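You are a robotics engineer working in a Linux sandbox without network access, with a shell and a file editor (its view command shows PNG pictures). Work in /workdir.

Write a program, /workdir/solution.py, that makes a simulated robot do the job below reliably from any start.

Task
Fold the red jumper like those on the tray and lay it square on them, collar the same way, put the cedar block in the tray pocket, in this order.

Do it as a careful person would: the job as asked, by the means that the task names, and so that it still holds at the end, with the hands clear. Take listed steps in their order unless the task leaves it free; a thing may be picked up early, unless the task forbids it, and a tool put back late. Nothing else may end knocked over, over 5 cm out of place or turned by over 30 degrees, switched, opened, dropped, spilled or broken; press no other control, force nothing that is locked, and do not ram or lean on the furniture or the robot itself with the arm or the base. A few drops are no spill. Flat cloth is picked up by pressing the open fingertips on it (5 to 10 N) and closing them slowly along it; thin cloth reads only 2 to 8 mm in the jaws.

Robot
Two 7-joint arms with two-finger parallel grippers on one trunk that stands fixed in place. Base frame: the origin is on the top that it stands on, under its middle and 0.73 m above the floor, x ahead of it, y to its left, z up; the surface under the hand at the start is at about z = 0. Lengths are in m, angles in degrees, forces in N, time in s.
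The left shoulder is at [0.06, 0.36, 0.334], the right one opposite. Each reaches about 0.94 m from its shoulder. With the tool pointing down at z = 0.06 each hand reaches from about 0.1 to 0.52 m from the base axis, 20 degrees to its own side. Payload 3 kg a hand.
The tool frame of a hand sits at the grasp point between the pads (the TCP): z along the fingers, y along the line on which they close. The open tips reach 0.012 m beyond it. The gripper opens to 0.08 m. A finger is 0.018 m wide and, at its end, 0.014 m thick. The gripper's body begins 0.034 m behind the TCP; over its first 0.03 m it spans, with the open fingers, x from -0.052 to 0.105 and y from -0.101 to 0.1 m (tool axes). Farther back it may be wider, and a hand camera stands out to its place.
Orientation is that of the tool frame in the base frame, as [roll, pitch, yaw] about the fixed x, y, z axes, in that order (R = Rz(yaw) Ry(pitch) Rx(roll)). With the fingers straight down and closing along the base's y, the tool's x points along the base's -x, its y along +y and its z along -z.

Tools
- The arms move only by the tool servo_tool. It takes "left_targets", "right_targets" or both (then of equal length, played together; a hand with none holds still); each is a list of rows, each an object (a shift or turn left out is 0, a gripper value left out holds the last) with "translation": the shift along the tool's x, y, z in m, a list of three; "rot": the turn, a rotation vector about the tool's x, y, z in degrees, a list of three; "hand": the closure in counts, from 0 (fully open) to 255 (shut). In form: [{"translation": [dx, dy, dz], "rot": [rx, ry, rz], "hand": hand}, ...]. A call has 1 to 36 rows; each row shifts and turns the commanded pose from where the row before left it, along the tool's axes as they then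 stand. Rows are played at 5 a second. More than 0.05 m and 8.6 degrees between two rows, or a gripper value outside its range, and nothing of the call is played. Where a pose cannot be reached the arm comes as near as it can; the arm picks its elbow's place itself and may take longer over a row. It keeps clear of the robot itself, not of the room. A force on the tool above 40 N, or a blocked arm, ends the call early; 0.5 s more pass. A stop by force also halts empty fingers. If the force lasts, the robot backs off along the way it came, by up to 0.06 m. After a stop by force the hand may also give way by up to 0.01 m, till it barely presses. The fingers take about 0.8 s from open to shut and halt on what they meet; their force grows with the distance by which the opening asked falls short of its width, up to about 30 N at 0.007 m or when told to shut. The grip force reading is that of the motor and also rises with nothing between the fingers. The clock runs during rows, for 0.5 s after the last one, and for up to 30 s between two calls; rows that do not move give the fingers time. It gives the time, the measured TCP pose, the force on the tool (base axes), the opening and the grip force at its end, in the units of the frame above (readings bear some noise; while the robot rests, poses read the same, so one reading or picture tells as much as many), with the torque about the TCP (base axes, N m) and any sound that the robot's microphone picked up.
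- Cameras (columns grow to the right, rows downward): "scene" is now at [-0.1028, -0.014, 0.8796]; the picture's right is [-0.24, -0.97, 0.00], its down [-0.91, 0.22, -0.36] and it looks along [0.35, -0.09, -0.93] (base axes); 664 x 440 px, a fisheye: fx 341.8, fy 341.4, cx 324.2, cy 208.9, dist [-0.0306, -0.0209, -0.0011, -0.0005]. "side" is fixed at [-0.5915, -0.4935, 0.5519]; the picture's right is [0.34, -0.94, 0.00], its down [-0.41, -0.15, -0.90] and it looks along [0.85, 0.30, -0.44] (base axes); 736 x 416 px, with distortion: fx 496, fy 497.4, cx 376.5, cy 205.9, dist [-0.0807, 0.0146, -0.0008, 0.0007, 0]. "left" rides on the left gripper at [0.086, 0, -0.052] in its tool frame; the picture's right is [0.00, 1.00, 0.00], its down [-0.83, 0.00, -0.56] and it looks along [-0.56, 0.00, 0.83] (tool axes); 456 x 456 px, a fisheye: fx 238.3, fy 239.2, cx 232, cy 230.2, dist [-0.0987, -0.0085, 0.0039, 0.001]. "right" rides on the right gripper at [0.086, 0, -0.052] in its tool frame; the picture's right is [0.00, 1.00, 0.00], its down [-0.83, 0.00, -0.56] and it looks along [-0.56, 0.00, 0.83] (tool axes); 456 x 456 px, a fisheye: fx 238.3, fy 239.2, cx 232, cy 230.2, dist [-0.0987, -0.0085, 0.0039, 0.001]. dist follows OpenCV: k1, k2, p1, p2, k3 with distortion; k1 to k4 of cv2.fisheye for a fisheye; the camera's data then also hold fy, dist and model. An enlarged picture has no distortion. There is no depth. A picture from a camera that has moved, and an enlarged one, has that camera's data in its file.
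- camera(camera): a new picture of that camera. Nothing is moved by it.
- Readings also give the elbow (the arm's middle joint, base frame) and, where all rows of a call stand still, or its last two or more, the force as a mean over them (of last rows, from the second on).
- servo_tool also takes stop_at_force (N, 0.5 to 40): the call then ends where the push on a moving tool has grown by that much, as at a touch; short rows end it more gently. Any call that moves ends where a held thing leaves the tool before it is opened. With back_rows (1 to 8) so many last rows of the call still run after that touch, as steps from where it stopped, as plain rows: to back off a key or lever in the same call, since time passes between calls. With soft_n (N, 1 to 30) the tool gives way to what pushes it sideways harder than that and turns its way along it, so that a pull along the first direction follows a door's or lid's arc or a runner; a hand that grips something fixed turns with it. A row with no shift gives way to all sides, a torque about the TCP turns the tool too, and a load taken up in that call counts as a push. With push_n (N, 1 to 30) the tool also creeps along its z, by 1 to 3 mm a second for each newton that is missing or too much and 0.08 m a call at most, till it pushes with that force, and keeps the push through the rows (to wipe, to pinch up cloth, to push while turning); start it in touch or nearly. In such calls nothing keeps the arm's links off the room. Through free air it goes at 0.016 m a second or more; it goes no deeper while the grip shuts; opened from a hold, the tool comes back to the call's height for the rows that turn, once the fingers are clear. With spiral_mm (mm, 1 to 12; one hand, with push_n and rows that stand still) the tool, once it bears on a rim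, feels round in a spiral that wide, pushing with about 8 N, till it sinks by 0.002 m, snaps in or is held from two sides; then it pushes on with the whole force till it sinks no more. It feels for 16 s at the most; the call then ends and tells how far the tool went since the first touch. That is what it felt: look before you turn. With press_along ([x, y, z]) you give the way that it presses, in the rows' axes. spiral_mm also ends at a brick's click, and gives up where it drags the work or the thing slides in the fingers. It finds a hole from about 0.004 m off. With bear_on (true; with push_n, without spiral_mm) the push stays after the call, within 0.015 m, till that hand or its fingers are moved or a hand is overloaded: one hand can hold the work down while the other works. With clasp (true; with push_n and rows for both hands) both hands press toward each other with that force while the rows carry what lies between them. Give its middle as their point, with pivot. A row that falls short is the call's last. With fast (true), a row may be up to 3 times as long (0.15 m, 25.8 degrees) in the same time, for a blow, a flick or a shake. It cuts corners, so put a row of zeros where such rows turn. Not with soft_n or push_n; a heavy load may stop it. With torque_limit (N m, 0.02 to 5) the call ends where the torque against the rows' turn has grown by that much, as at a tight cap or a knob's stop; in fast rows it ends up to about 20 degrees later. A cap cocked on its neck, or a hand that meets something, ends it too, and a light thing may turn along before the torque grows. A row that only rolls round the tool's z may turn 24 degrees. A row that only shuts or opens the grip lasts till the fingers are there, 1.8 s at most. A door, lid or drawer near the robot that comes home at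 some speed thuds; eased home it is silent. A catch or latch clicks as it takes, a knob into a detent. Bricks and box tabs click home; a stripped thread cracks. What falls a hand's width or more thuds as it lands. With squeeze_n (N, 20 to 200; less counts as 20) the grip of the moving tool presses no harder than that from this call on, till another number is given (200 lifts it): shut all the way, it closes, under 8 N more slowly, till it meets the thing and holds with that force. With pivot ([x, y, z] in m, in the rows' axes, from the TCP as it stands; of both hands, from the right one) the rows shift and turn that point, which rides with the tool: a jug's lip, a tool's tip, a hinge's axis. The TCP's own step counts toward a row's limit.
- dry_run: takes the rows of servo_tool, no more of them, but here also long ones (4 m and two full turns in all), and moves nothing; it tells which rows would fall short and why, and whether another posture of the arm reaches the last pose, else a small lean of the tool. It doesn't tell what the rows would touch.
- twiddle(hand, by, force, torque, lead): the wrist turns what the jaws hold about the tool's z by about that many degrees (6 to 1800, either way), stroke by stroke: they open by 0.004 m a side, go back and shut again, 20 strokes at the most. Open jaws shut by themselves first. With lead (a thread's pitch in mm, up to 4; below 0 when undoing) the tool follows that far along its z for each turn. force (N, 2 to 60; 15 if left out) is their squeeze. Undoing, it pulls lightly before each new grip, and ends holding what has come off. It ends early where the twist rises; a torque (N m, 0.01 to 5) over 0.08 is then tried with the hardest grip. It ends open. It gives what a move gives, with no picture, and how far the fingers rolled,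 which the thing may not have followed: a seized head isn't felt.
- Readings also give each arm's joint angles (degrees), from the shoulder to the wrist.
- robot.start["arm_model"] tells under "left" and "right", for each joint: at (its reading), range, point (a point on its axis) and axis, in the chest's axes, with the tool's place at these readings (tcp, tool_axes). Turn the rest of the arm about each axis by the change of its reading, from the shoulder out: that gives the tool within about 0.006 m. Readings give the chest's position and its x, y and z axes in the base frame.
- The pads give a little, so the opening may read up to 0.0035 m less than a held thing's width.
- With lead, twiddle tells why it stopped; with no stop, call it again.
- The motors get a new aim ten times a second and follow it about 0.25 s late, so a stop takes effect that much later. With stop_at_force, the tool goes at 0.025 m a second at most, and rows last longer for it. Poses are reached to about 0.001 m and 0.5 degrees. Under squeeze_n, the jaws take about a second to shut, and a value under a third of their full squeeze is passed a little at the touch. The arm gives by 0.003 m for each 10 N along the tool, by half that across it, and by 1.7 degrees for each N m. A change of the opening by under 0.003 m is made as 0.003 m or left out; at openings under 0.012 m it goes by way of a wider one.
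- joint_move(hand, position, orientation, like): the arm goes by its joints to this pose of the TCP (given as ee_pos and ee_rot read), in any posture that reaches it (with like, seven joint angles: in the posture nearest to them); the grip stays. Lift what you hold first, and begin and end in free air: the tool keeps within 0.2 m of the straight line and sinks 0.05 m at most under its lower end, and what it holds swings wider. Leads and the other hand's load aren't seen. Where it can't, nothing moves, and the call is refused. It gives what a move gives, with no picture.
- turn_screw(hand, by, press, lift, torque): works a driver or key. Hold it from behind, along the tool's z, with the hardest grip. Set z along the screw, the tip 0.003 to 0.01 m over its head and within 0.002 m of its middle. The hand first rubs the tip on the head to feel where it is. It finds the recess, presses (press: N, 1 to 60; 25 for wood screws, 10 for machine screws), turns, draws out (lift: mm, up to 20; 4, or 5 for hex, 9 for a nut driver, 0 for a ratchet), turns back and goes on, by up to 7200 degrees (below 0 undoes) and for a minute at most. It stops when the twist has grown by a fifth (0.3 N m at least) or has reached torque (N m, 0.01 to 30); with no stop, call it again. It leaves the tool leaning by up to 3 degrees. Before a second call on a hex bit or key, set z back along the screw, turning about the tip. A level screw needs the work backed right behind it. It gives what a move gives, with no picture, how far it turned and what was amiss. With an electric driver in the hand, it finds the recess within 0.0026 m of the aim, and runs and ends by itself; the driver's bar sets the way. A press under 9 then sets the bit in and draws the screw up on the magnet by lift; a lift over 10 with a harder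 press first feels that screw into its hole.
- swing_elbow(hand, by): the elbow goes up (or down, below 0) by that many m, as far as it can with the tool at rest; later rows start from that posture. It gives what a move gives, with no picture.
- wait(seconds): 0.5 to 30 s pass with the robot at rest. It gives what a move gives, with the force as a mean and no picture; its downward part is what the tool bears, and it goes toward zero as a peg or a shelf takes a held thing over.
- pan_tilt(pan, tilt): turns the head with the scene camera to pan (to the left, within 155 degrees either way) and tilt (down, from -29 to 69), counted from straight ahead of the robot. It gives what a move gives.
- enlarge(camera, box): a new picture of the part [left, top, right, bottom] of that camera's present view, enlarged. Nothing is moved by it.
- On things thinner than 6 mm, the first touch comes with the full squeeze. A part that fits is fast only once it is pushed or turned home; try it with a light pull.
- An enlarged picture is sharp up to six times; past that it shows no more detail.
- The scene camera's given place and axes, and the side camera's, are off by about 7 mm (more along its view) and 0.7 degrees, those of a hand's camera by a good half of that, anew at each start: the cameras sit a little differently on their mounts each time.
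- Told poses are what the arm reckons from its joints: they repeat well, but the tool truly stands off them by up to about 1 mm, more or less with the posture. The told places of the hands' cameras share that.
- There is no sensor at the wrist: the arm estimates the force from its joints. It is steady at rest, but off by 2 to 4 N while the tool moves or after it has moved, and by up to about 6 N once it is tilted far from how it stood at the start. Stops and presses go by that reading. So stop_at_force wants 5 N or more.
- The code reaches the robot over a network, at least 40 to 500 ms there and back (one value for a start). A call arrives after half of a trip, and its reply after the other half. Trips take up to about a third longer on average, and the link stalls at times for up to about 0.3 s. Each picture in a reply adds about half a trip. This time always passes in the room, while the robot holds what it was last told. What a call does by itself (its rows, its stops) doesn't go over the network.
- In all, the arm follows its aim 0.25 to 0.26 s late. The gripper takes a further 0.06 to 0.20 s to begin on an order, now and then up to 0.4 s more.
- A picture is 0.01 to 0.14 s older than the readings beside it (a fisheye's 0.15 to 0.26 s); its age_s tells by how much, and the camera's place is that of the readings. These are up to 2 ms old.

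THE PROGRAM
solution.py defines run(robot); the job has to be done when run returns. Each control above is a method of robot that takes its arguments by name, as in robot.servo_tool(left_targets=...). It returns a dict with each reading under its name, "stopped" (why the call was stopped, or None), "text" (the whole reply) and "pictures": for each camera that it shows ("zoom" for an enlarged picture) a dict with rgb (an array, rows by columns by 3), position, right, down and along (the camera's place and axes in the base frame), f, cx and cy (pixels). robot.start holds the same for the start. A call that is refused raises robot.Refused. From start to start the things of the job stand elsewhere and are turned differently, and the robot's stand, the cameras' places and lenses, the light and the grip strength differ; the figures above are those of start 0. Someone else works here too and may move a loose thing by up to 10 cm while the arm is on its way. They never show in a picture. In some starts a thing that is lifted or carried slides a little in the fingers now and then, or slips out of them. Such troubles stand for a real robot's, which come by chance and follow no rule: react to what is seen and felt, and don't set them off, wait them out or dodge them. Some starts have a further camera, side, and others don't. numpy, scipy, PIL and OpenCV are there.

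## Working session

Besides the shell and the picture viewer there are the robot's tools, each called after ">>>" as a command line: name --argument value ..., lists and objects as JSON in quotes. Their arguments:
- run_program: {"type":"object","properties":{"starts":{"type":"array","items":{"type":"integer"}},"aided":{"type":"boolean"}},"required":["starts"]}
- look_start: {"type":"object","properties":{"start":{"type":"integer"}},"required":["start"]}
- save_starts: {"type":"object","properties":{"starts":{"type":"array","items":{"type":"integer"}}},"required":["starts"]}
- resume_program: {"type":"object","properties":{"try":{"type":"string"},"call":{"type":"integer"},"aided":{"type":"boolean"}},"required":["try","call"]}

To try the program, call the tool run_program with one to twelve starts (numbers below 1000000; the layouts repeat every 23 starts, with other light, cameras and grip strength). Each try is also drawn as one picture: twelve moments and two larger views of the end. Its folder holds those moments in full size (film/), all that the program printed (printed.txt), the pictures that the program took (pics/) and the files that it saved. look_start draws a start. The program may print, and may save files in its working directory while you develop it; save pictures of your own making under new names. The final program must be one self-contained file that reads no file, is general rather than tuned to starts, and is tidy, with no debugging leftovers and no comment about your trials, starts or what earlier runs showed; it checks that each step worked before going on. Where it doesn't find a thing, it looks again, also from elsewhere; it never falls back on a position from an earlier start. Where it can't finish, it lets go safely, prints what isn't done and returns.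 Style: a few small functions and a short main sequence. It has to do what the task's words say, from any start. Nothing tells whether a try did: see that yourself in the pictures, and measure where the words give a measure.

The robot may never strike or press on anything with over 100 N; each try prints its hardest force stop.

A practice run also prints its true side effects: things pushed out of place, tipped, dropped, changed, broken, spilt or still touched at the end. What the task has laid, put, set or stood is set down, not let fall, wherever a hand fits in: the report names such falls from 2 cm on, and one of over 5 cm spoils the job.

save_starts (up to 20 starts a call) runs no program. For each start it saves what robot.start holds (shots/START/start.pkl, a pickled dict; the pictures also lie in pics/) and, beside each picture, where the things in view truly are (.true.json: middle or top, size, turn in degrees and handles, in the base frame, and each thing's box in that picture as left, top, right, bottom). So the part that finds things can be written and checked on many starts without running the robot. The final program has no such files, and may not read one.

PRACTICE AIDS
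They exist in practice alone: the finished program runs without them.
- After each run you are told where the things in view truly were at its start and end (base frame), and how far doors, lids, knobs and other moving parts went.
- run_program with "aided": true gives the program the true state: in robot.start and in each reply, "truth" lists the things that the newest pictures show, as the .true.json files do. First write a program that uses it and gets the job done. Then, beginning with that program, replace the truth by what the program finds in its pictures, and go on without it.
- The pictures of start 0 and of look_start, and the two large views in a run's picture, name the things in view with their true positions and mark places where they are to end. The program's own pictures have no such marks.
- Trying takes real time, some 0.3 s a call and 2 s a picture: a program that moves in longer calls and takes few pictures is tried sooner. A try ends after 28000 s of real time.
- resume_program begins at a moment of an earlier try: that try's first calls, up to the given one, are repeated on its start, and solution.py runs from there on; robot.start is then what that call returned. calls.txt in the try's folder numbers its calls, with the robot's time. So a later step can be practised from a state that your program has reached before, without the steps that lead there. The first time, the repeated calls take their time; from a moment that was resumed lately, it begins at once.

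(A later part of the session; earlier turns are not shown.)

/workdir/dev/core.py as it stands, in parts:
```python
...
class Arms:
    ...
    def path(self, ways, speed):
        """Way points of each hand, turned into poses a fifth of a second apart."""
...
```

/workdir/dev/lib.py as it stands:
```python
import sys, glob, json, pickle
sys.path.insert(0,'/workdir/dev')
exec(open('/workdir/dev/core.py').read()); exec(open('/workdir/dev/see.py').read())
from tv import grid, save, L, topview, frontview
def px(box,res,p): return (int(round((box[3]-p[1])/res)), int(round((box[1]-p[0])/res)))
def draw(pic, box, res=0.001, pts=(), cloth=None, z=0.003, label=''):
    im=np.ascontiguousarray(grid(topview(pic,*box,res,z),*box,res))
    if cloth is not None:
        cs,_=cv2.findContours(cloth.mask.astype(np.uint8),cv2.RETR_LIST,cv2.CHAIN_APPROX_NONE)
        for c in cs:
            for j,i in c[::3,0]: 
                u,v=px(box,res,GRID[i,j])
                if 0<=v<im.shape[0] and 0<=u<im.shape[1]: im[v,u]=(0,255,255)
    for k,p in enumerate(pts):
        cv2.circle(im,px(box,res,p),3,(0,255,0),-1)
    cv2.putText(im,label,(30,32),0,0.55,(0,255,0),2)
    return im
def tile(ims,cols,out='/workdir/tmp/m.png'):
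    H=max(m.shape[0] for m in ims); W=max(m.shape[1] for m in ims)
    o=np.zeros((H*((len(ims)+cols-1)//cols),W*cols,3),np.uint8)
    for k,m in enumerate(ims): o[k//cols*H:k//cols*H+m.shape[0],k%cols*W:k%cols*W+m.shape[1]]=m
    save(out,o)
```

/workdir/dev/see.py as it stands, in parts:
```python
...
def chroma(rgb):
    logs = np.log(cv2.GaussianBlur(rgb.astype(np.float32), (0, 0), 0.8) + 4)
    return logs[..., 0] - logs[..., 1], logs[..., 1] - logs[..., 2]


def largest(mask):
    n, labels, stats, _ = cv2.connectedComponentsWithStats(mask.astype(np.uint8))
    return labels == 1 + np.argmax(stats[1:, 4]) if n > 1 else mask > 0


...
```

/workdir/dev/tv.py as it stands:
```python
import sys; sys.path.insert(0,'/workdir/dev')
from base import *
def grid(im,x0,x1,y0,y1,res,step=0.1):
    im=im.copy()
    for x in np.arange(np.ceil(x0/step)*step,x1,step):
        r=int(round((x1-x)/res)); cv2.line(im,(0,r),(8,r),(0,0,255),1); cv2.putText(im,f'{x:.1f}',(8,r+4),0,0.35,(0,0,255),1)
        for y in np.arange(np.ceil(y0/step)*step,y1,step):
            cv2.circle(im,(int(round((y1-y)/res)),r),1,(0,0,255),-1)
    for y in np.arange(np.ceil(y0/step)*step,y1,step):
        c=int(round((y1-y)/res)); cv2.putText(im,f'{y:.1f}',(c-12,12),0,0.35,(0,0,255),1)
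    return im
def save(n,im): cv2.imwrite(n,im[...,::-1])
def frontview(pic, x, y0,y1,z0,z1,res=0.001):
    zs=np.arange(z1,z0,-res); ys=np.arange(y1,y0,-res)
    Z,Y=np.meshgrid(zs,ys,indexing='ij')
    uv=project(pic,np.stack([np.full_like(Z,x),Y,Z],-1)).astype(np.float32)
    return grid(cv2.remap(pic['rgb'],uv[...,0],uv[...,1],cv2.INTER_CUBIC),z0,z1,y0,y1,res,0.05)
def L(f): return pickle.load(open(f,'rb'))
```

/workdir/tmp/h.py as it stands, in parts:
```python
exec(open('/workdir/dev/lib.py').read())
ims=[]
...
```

View /workdir/tmp/m.png

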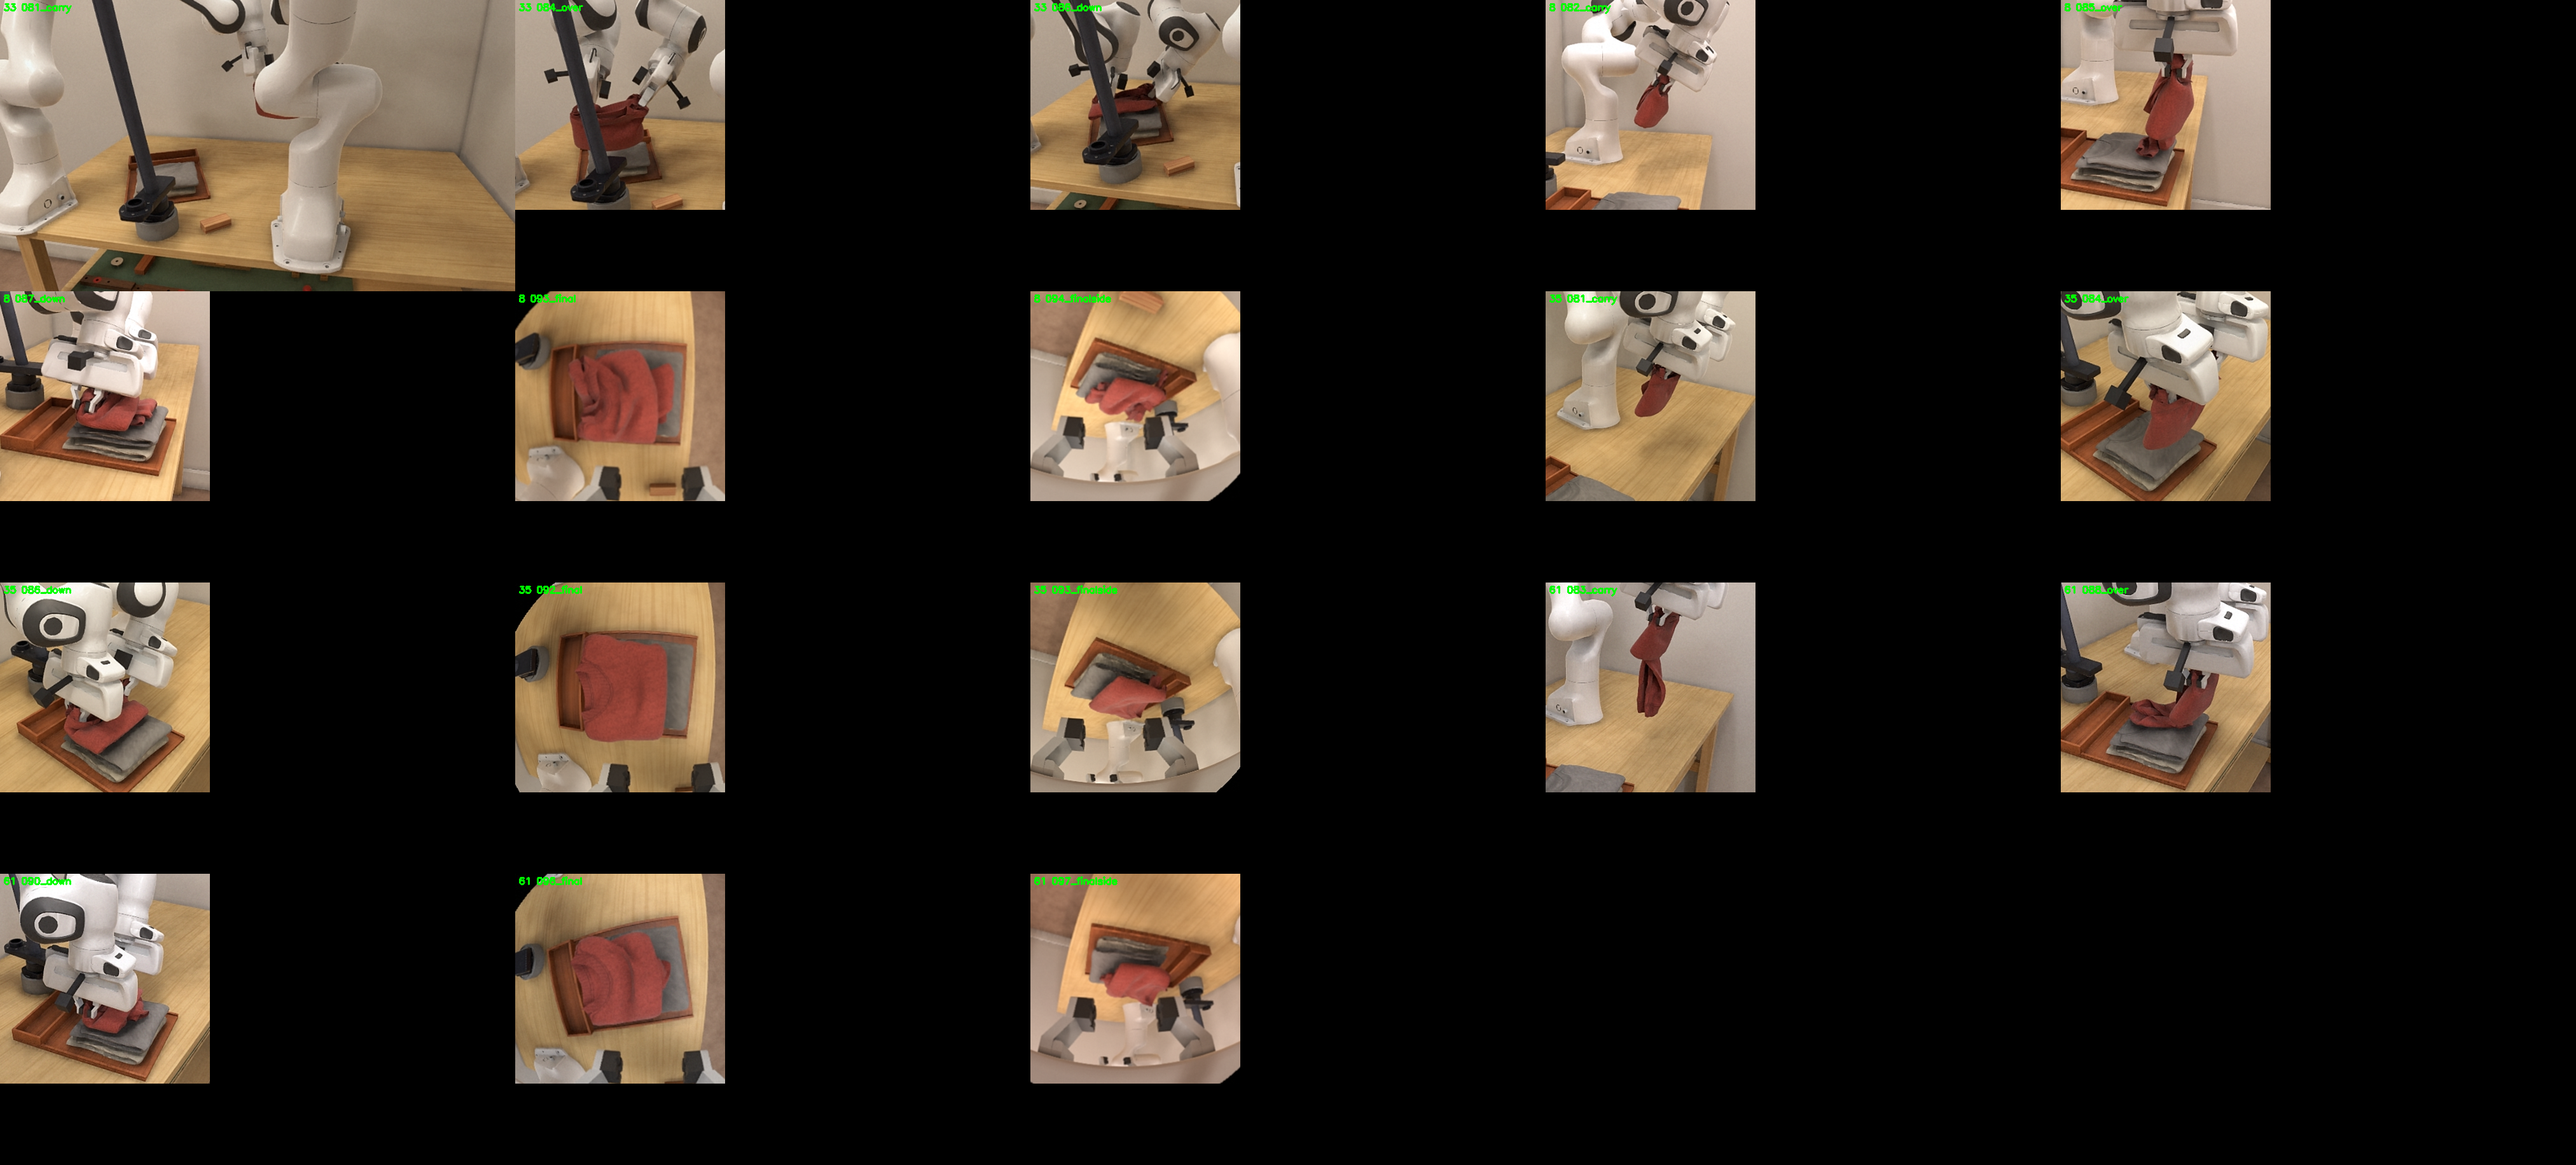

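```bash
cd /workdir && cat > dev/raw.py <<'EOF'
exec(open('/workdir/dev/lib.py').read())
# raw.py RUN tag size cols [starts]  : raw pictures, cropped round the red cloth, each scaled to size px
run,tags=sys.argv[1],sys.argv[2].split(','); S=int(sys.argv[3]); cols=int(sys.argv[4])
only=[int(v) for v in sys.argv[5].split(',')] if len(sys.argv)>5 else None
ims=[]
def num(d): return int(d.split('start')[-1].split('_')[0])
for d in sorted(sum([glob.glob(f'/workdir/runs/{r}_*') for r in run.split(',')],[]),key=lambda d:(num(d)%23 in (2,3,6,8,12,15,17,19),num(d),d)):
    if only and num(d) not in only: continue
    for f in sorted(glob.glob(f'{d}/*.pkl')):
        if os.path.basename(f)[4:-4] not in tags: continue
        im=L(f)['rgb']
        a,b=chroma(im); m=largest((a>0.7)&(b<0.22)); ys,xs=np.nonzero(m)
        if len(ys) and not os.environ.get('FULL'):
            H=min(int(max(np.ptp(ys),np.ptp(xs),100)*float(os.environ.get('M',0.7))),min(im.shape[:2])//2)
            cy,cx=int(np.clip((ys.min()+ys.max())/2,H,im.shape[0]-H)),int(np.clip((xs.min()+xs.max())/2,H,im.shape[1]-H)); im=im[cy-H:cy+H,cx-H:cx+H]
        sc=S/max(im.shape[:2])
        im=cv2.resize(im,None,fx=sc,fy=sc,interpolation=cv2.INTER_CUBIC if sc>1 else cv2.INTER_AREA)
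        cv2.putText(im,f'{os.path.basename(d)[:3]*("," in run)} {num(d)} {os.path.basename(f)[:-4]}',(5,16),0,0.5,(0,255,0),2); ims.append(im)
tile(ims,cols); print(len(ims))
EOF
python dev/raw.py 020 hang,trail,T 300 6 0,62,2,52,35; grep -E "neck off|cuff|    T " runs/020_start{2,52,35,62,0}/log.txt | cut -c1-200 | awk -F: '{c[$1]++; if (c[$1]<=9) print}'
```

```text
14
runs/020_start2/log.txt:    T [[0.296, 0.624, 0.003], [0.183, 0.78, 0.003], [0.268, 0.76, 0.035], [0.296, 0.668, 0.001]] [0.204, 0.692, 0.004] 0.18 0.07
runs/020_start2/log.txt:    T [[0.432, 0.165, 0.021], [0.422, 0.187, 0.774], [0.336, 0.187, 0.517], [0.445, 0.247, 0.239]] [0.358, 0.194, 0.36] 0.09 0.789
runs/020_start2/log.txt:neck off -7.274
runs/020_start2/log.txt:    T [[0.439, 0.149, 0.007], [0.444, 0.614, 0.412], [0.401, 0.629, 0.152], [0.415, 0.429, 0.001]] [0.442, 0.584, 0.002] 0.27 0.428
runs/020_start2/log.txt:cuff [0.421 0.167] [-0.012  1.   ]
runs/020_start2/log.txt:    T [[0.559, -0.1, 0.33], [0.563, 0.61, 0.332], [0.537, 0.421, 0.13], [0.541, 0.098, 0.135]] [0.538, 0.259, 0.081] 0.23 0.35
runs/020_start2/log.txt:    T [[0.203, -0.101, 0.092], [0.206, 0.609, 0.051], [0.37, 0.425, 0.005], [0.379, 0.1, 0.018]] [0.426, 0.263, 0.002] 0.51 0.109
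runs/020_start2/log.txt:    T [[0.287, -0.082, 0.062], [0.264, 0.589, 0.002], [0.371, 0.425, 0.003], [0.379, 0.099, 0.001]] [0.426, 0.263, 0.002] 0.51 0.085
runs/020_start2/log.txt:    T [[0.294, -0.05, 0.059], [0.285, 0.569, 0.003], [0.239, 0.388, 0.108], [0.349, 0.193, 0.009]] [0.282, 0.329, 0.065] 0.36 0.145
runs/020_start52/log.txt:    T [[0.302, 0.615, 0.003], [0.199, 0.777, 0.003], [0.282, 0.752, 0.035], [0.304, 0.658, 0.001]] [0.215, 0.688, 0.004] 0.19 0.07
runs/020_start52/log.txt:    T [[0.343, 0.169, 0.026], [0.412, 0.188, 0.776], [0.336, 0.215, 0.522], [0.441, 0.239, 0.241]] [0.35, 0.201, 0.364] 0.09 0.792
runs/020_start52/log.txt:neck off -22.039
runs/020_start52/log.txt:    T [[0.347, 0.155, 0.011], [0.437, 0.615, 0.412], [0.386, 0.628, 0.155], [0.438, 0.426, 0.001]] [0.376, 0.555, 0.01] 0.3 0.429
runs/020_start52/log.txt:cuff [0.365 0.162] [0.209 0.978]
runs/020_start52/log.txt:    T [[0.547, -0.095, 0.33], [0.554, 0.61, 0.333], [0.532, 0.423, 0.128], [0.546, 0.101, 0.133]] [0.542, 0.261, 0.078] 0.21 0.351
runs/020_start52/log.txt:    T [[0.19, -0.096, 0.094], [0.196, 0.608, 0.052], [0.366, 0.427, 0.004], [0.381, 0.101, 0.007]] [0.424, 0.266, 0.002] 0.52 0.113
runs/020_start52/log.txt:    T [[0.281, -0.081, 0.063], [0.255, 0.6, 0.004], [0.367, 0.426, 0.003], [0.38, 0.101, 0.001]] [0.424, 0.266, 0.002] 0.53 0.085
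runs/020_start52/log.txt:    T [[0.297, -0.04, 0.063], [0.28, 0.572, 0.005], [0.25, 0.387, 0.105], [0.345, 0.197, 0.001]] [0.281, 0.335, 0.062] 0.37 0.144
runs/020_start35/log.txt:    T [[0.287, 0.534, 0.003], [0.114, 0.618, 0.003], [0.198, 0.64, 0.035], [0.266, 0.572, 0.001]] [0.174, 0.551, 0.004] 0.19 0.07
runs/020_start35/log.txt:    T [[0.393, 0.173, 0.011], [0.422, 0.175, 0.768], [0.357, 0.157, 0.508], [0.48, 0.231, 0.229]] [0.382, 0.205, 0.351] 0.09 0.784
runs/020_start35/log.txt:neck off -28.699
runs/020_start35/log.txt:    T [[0.382, 0.16, 0.016], [0.44, 0.608, 0.412], [0.405, 0.623, 0.146], [0.448, 0.435, 0.001]] [0.423, 0.584, 0.002] 0.3 0.428
runs/020_start35/log.txt:cuff [0.393 0.181] [0.188 0.982]
runs/020_start35/log.txt:    T [[0.56, -0.107, 0.342], [0.559, 0.601, 0.33], [0.529, 0.41, 0.126], [0.545, 0.086, 0.134]] [0.534, 0.247, 0.079] 0.18 0.351
runs/020_start35/log.txt:    T [[0.203, -0.105, 0.106], [0.202, 0.601, 0.052], [0.387, 0.412, 0.002], [0.385, 0.085, 0.001]] [0.436, 0.248, 0.002] 0.61 0.112
runs/020_start35/log.txt:    T [[0.254, -0.097, 0.059], [0.255, 0.597, 0.002], [0.387, 0.412, 0.001], [0.385, 0.085, 0.001]] [0.436, 0.248, 0.002] 0.63 0.088
runs/020_start35/log.txt:    T [[0.25, -0.095, 0.059], [0.255, 0.596, 0.002], [0.395, 0.41, 0.001], [0.391, 0.087, 0.001]] [0.444, 0.247, 0.002] 0.66 0.148
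runs/020_start62/log.txt:    T [[0.052, 0.571, 0.003], [0.123, 0.749, 0.003], [0.046, 0.71, 0.035], [0.042, 0.613, 0.001]] [0.124, 0.659, 0.004] 0.18 0.07
runs/020_start62/log.txt:    T [[0.524, 0.164, 0.02], [0.439, 0.217, 0.774], [0.484, 0.187, 0.505], [0.414, 0.219, 0.226]] [0.47, 0.259, 0.357] 0.1 0.789
runs/020_start62/log.txt:neck off 46.012
runs/020_start62/log.txt:    T [[0.492, 0.163, 0.007], [0.458, 0.647, 0.413], [0.475, 0.635, 0.14], [0.451, 0.422, 0.001]] [0.439, 0.58, 0.002] 0.28 0.428
runs/020_start62/log.txt:cuff [0.469 0.17 ] [-0.259  0.966]
runs/020_start0/log.txt:    T [[0.121, 0.622, 0.003], [0.22, 0.787, 0.003], [0.138, 0.76, 0.035], [0.118, 0.665, 0.001]] [0.207, 0.698, 0.004] 0.19 0.07
runs/020_start0/log.txt:    T [[0.457, 0.246, 0.125], [0.427, 0.21, 0.765], [0.484, 0.183, 0.604], [0.43, 0.157, 0.335]] [0.427, 0.118, 0.468] 0.09 0.788
runs/020_start0/log.txt:neck off -70.107
runs/020_start0/log.txt:    T [[0.44, 0.278, 0.126], [0.432, 0.193, 0.765], [0.487, 0.216, 0.6], [0.447, 0.168, 0.333]] [0.475, 0.132, 0.466] 0.09 0.788
runs/020_start0/log.txt:    T [[0.451, 0.465, 0.005], [0.448, 0.624, 0.406], [0.463, 0.687, 0.247], [0.486, 0.545, 0.013]] [0.523, 0.657, 0.098] 0.17 0.422
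runs/020_start0/log.txt:cuff [0.446 0.424] [-0.264  0.965]
```

View /workdir/tmp/m.png

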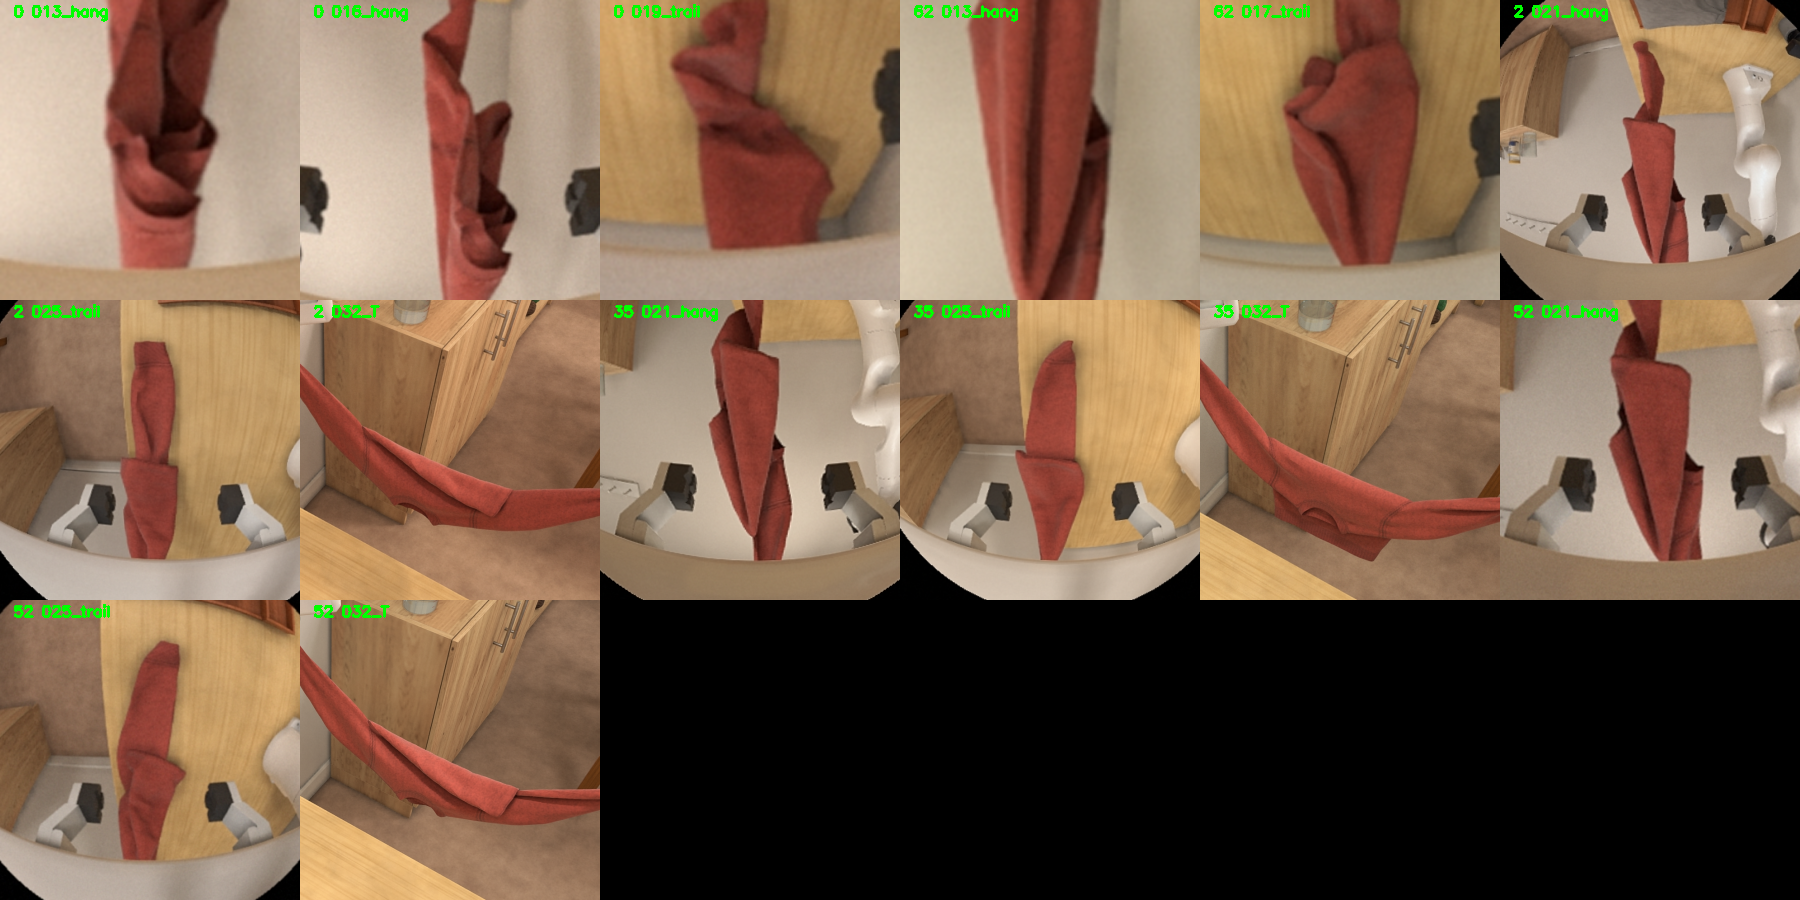

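```bash
cd /workdir && python dev/raw.py 020 T,Tlay,open,hem 400 4 33,50,35,26; grep -E "survey|edges|neck off|package" runs/020_start*/log.txt | cut -c10-220
```

```text
16
start0/log.txt:edges 0.622 0.878
start0/log.txt:neck off -70.107
start2/log.txt:edges 0.476 0.87
start2/log.txt:neck off -7.274
start2/log.txt:survey [0.276 0.263] turn 3.119 length 0.145 0.158 wide 0.22 neck [-0.008  0.15 ] caps [ 0.157  0.103 -0.169  0.094]
start2/log.txt:survey [0.25  0.262] turn 3.119 length 0.13 0.155 wide 0.285 neck [0.072 0.102] caps [ 0.143  0.125 -0.091  0.118]
start2/log.txt:package 0.131 0.001 0.207
start24/log.txt:edges 0.624 0.872
start24/log.txt:neck off 14.884
start26/log.txt:edges 0.462 0.87
start26/log.txt:neck off 2.855
start26/log.txt:survey [0.269 0.245] turn -0.818 length 0.202 0.202 wide 0.258 neck [0.006 0.147] caps [ 0.169  0.096 -0.158  0.1  ]
start26/log.txt:survey [0.241 0.245] turn -0.818 length 0.162 0.166 wide 0.255 neck [0.006 0.178] caps [ 0.167  0.126 -0.157  0.131]
start33/log.txt:edges 0.624 0.864
start33/log.txt:neck off 54.083
start33/log.txt:survey [0.46  0.258] turn 1.494 length 0.2 0.199 wide 0.25 neck [0.    0.137] caps [ 0.163  0.092 -0.162  0.089]
start33/log.txt:survey [0.473 0.259] turn 1.494 length 0.147 0.146 wide 0.252 neck [0.    0.153] caps [ 0.162  0.107 -0.161  0.107]
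start33/log.txt:package 0.152 -0.006 0.179
start35/log.txt:edges 0.48 0.874
start35/log.txt:neck off -28.699
start35/log.txt:survey [0.29  0.245] turn 0.0 length 0.184 0.182 wide 0.27 neck [0.003 0.146] caps [ 0.167  0.097 -0.16   0.095]
start35/log.txt:survey [0.275 0.245] turn 0.0 length 0.16 0.162 wide 0.268 neck [0.002 0.169] caps [ 0.164  0.12  -0.158  0.116]
start35/log.txt:package 0.165 0.004 0.19
start5/log.txt:edges 0.62 0.87
start5/log.txt:neck off 34.917
start5/log.txt:survey [0.48  0.295] turn 1.473 length 0.2 0.199 wide 0.252 neck [0.   0.14] caps [ 0.163  0.091 -0.151  0.087]
start50/log.txt:edges 0.632 0.868
start50/log.txt:neck off 135.515
start50/log.txt:survey [0.539 0.264] turn 2.479 length 0.209 0.205 wide 0.245 neck [-0.     0.149] caps [ 0.155  0.099 -0.159  0.092]
start50/log.txt:survey [0.552 0.265] turn 2.479 length 0.143 0.153 wide 0.264 neck [-0.     0.168] caps [ 0.154  0.113 -0.156  0.107]
start52/log.txt:edges 0.468 0.87
start52/log.txt:neck off -22.039
start52/log.txt:survey [0.277 0.261] turn 2.114 length 0.137 0.153 wide 0.224 neck [-0.001  0.147] caps [ 0.161  0.096 -0.164  0.097]
start52/log.txt:survey [0.262 0.261] turn 2.114 length 0.131 0.148 wide 0.285 neck [0.077 0.079] caps [ 0.145  0.109 -0.076  0.092]
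start52/log.txt:package 0.114 0.009 0.184
start61/log.txt:edges 0.47 0.87
start61/log.txt:neck off -95.33
start61/log.txt:survey [0.312 0.253] turn -1.575 length 0.16 0.156 wide 0.27 neck [0.003 0.142] caps [ 0.166  0.091 -0.161  0.095]
start61/log.txt:survey [0.308 0.253] turn -1.575 length 0.15 0.152 wide 0.271 neck [0.002 0.159] caps [ 0.165  0.108 -0.159  0.109]
start61/log.txt:package 0.155 0.0 0.161
start62/log.txt:edges 0.626 0.866
start62/log.txt:neck off 46.012
start8/log.txt:edges 0.416 0.82
start8/log.txt:neck off -22.297
start8/log.txt:survey [0.229 0.248] turn -1.204 length 0.19 0.189 wide 0.26 neck [0.006 0.143] caps [ 0.168  0.089 -0.158  0.097]
start8/log.txt:survey [0.204 0.249] turn -1.204 length 0.16 0.16 wide 0.264 neck [0.006 0.172] caps [ 0.168  0.119 -0.157  0.124]
start8/log.txt:package 0.165 -0.009 0.157
```

View /workdir/tmp/m.png

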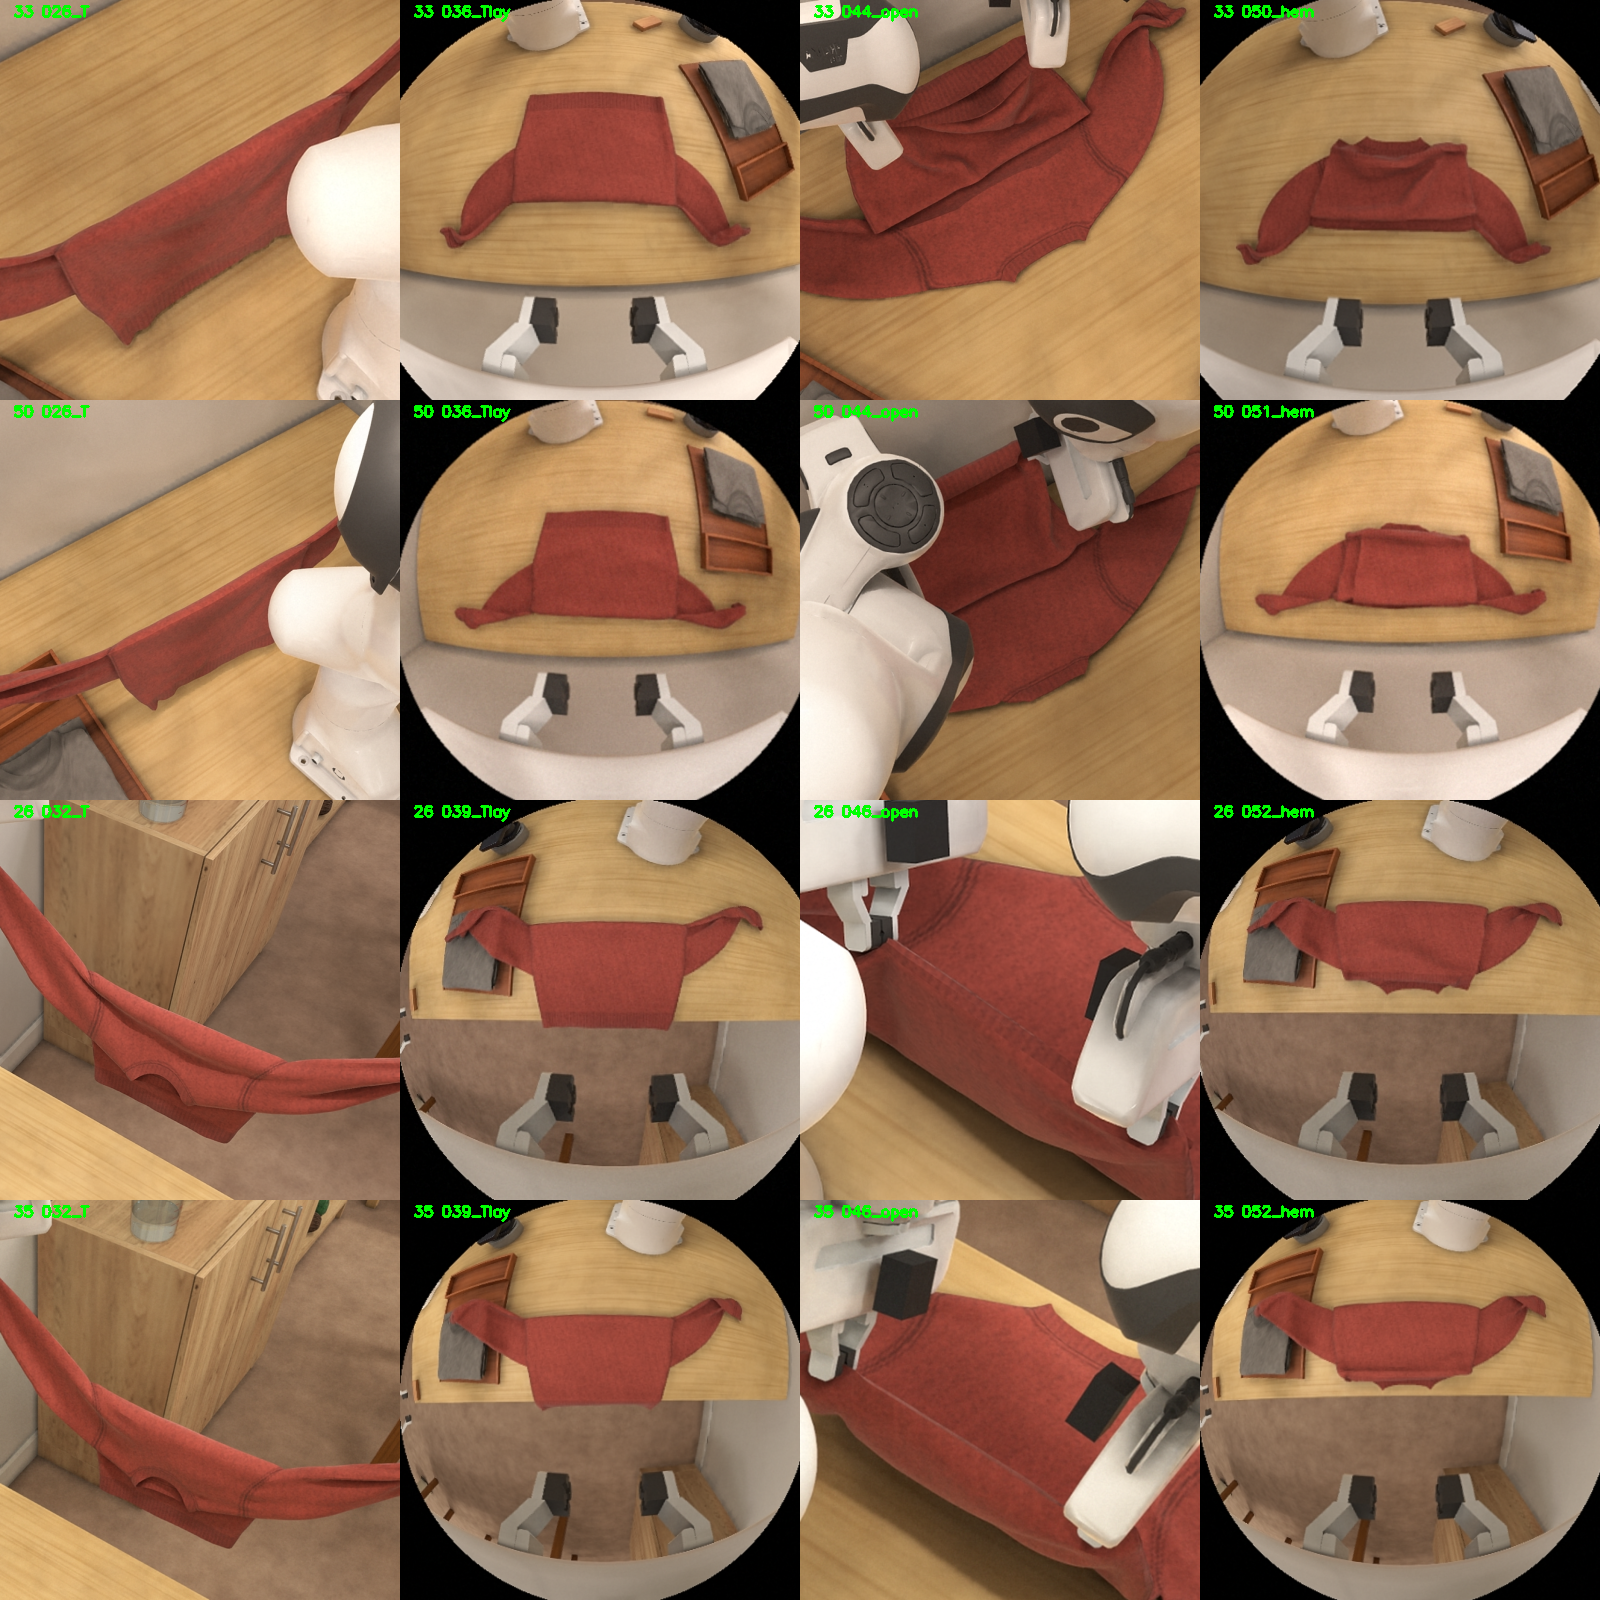

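```bash
cd /workdir && M=0.85 python dev/raw.py 020 peel,two,carryscene,downscene,final,finalside,end 400 4 35,8; tail -32 runs/020_start35/log.txt | cut -c1-200 | grep -v "^\["
```

```text
16
    near [0.409 0.32  0.028] [-90.  -8. -10.] F [0.0, 0.2, -0.2] w 0.0696 q [4, 16, 4, 156, 34, 18, -116] elb [0.22 0.34 0.62] 
    far [0.409 0.177 0.029] [90. -8. 10.] F [0.0, 0.9, 2.8] w 0.0706 q [50, 42, 6, 107, 18, 29, -51] elb [ 0.23 -0.15  0.51] 
    near [0.408 0.319 0.02 ] [-90.  -8. -10.] F [0.0, 0.7, 6.1] w 0.0694 q [3, 18, 5, 156, 36, 16, -117] elb [0.23 0.34 0.61] 
    far [0.408 0.179 0.02 ] [90. -8. 10.] F [-1.2, -3.4, 6.3] w 0.0704 q [50, 43, 6, 106, 18, 28, -51] elb [ 0.23 -0.14  0.51] 
    near [0.408 0.319 0.021] [-90.  -8. -10.] F [-2.4, -2.0, 10.3] w 0.0109 q [4, 17, 5, 156, 36, 17, -117] elb [0.23 0.34 0.61] 
    far [0.407 0.18  0.021] [90. -8. 10.] F [-2.8, -1.6, 9.3] w 0.0113 q [50, 43, 7, 106, 18, 28, -51] elb [ 0.23 -0.14  0.51] 
    near [0.357 0.321 0.276] [-90. -15. -10.] F [-1.1, -0.8, -0.9] w 0.0105 q [0, -33, 2, 157, 12, 70, -94] elb [-0.04  0.36  0.65] 
    far [0.357 0.177 0.276] [ 90. -15.  10.] F [-1.9, -0.8, -0.3] w 0.0106 q [49, 15, 8, 109, 18, 58, -42] elb [ 0.16 -0.23  0.62] 
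    T [[0.371, 0.3, 0.29], [0.356, 0.159, 0.287], [0.355, 0.307, 0.289], [0.353, 0.205, 0.273]] [0.389, 0.254, 0.264] 0.13 0.307
    near [ 0.415 -0.012  0.234] [-95.  -1. -10.] F [0.3, -1.1, -0.1] w 0.0105 q [14, 0, 31, 137, 13, 38, -60] elb [0.12 0.3  0.65] 
    far [ 0.405 -0.156  0.234] [85.  1. 10.] F [-0.9, 1.8, 2.4] w 0.0106 q [37, -19, -9, 157, 10, 38, -64] elb [ 0.05 -0.39  0.66] 
    T [[0.423, -0.034, 0.251], [0.4, -0.174, 0.244], [0.409, -0.025, 0.246], [0.405, -0.128, 0.229]] [0.443, -0.082, 0.23] 0.12 0.265
    near [0.265 0.002 0.097] [-95.  -3. -35.] F [0.3, -1.8, -0.3] w 0.0105 q [8, 13, 52, 150, 116, 13, -152] elb [0.17 0.28 0.63] 
    far [ 0.252 -0.141  0.096] [ 85.  -2. -15.] F [1.2, 3.6, 3.8] w 0.0106 q [40, -6, 11, 167, -14, 31, -21] elb [ 0.09 -0.32  0.66] 
    T [[0.272, -0.016, 0.123], [0.247, -0.154, 0.113], [0.26, -0.005, 0.113], [0.252, -0.117, 0.082]] [0.295, -0.071, 0.09] 0.14 0.13
    near [0.266 0.002 0.097] [-95.  -3. -35.] F [0.3, 0.0, 0.1] w 0.0395 q [9, 13, 52, 150, 118, 12, -154] elb [0.17 0.28 0.63] 
    far [ 0.252 -0.141  0.096] [ 85.  -2. -15.] F [-1.0, 1.4, 2.5] w 0.0396 q [40, -6, 11, 167, -14, 31, -21] elb [ 0.09 -0.32  0.66] 
    near [0.258 0.003 0.197] [-95. -16. -22.] F [0.6, 0.3, -0.5] w 0.0395 q [3, -19, 53, 155, 63, 47, -89] elb [0.   0.3  0.65] 
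    far [ 0.245 -0.141  0.197] [ 85. -14.  -3.] F [-0.6, -1.3, -0.9] w 0.0398 q [46, -27, 0, 166, 10, 54, -46] elb [ 0.01 -0.41  0.65] 
    far [ 0.431 -0.347  0.23 ] [115.  -8.  18.] F [-1.8, -0.3, 0.8] w 0.0398 q [40, -23, -46, 152, 2, 54, -118] elb [ 0.04 -0.45  0.65] 
    near [0.419 0.14  0.3  ] [-70.   0.   0.] F [-0.8, -1.0, -0.8] w 0.0395 q [-24, -32, 52, 143, 29, 61, -61] elb [-0.03  0.25  0.63] 
    near [ 0.343 -0.108  0.282] [-90.  -0.  20.] F [0.7, 1.2, -0.2] w 0.0395 q [65, 13, -3, 107, -9, 78, -25] elb [0.13 0.22 0.62] 
    T [[0.196, -0.027, 0.053], [0.242, -0.171, 0.037], [0.216, -0.01, 0.048], [0.233, -0.126, 0.068]] [0.198, -0.083, 0.07] 0.21 0.099
```

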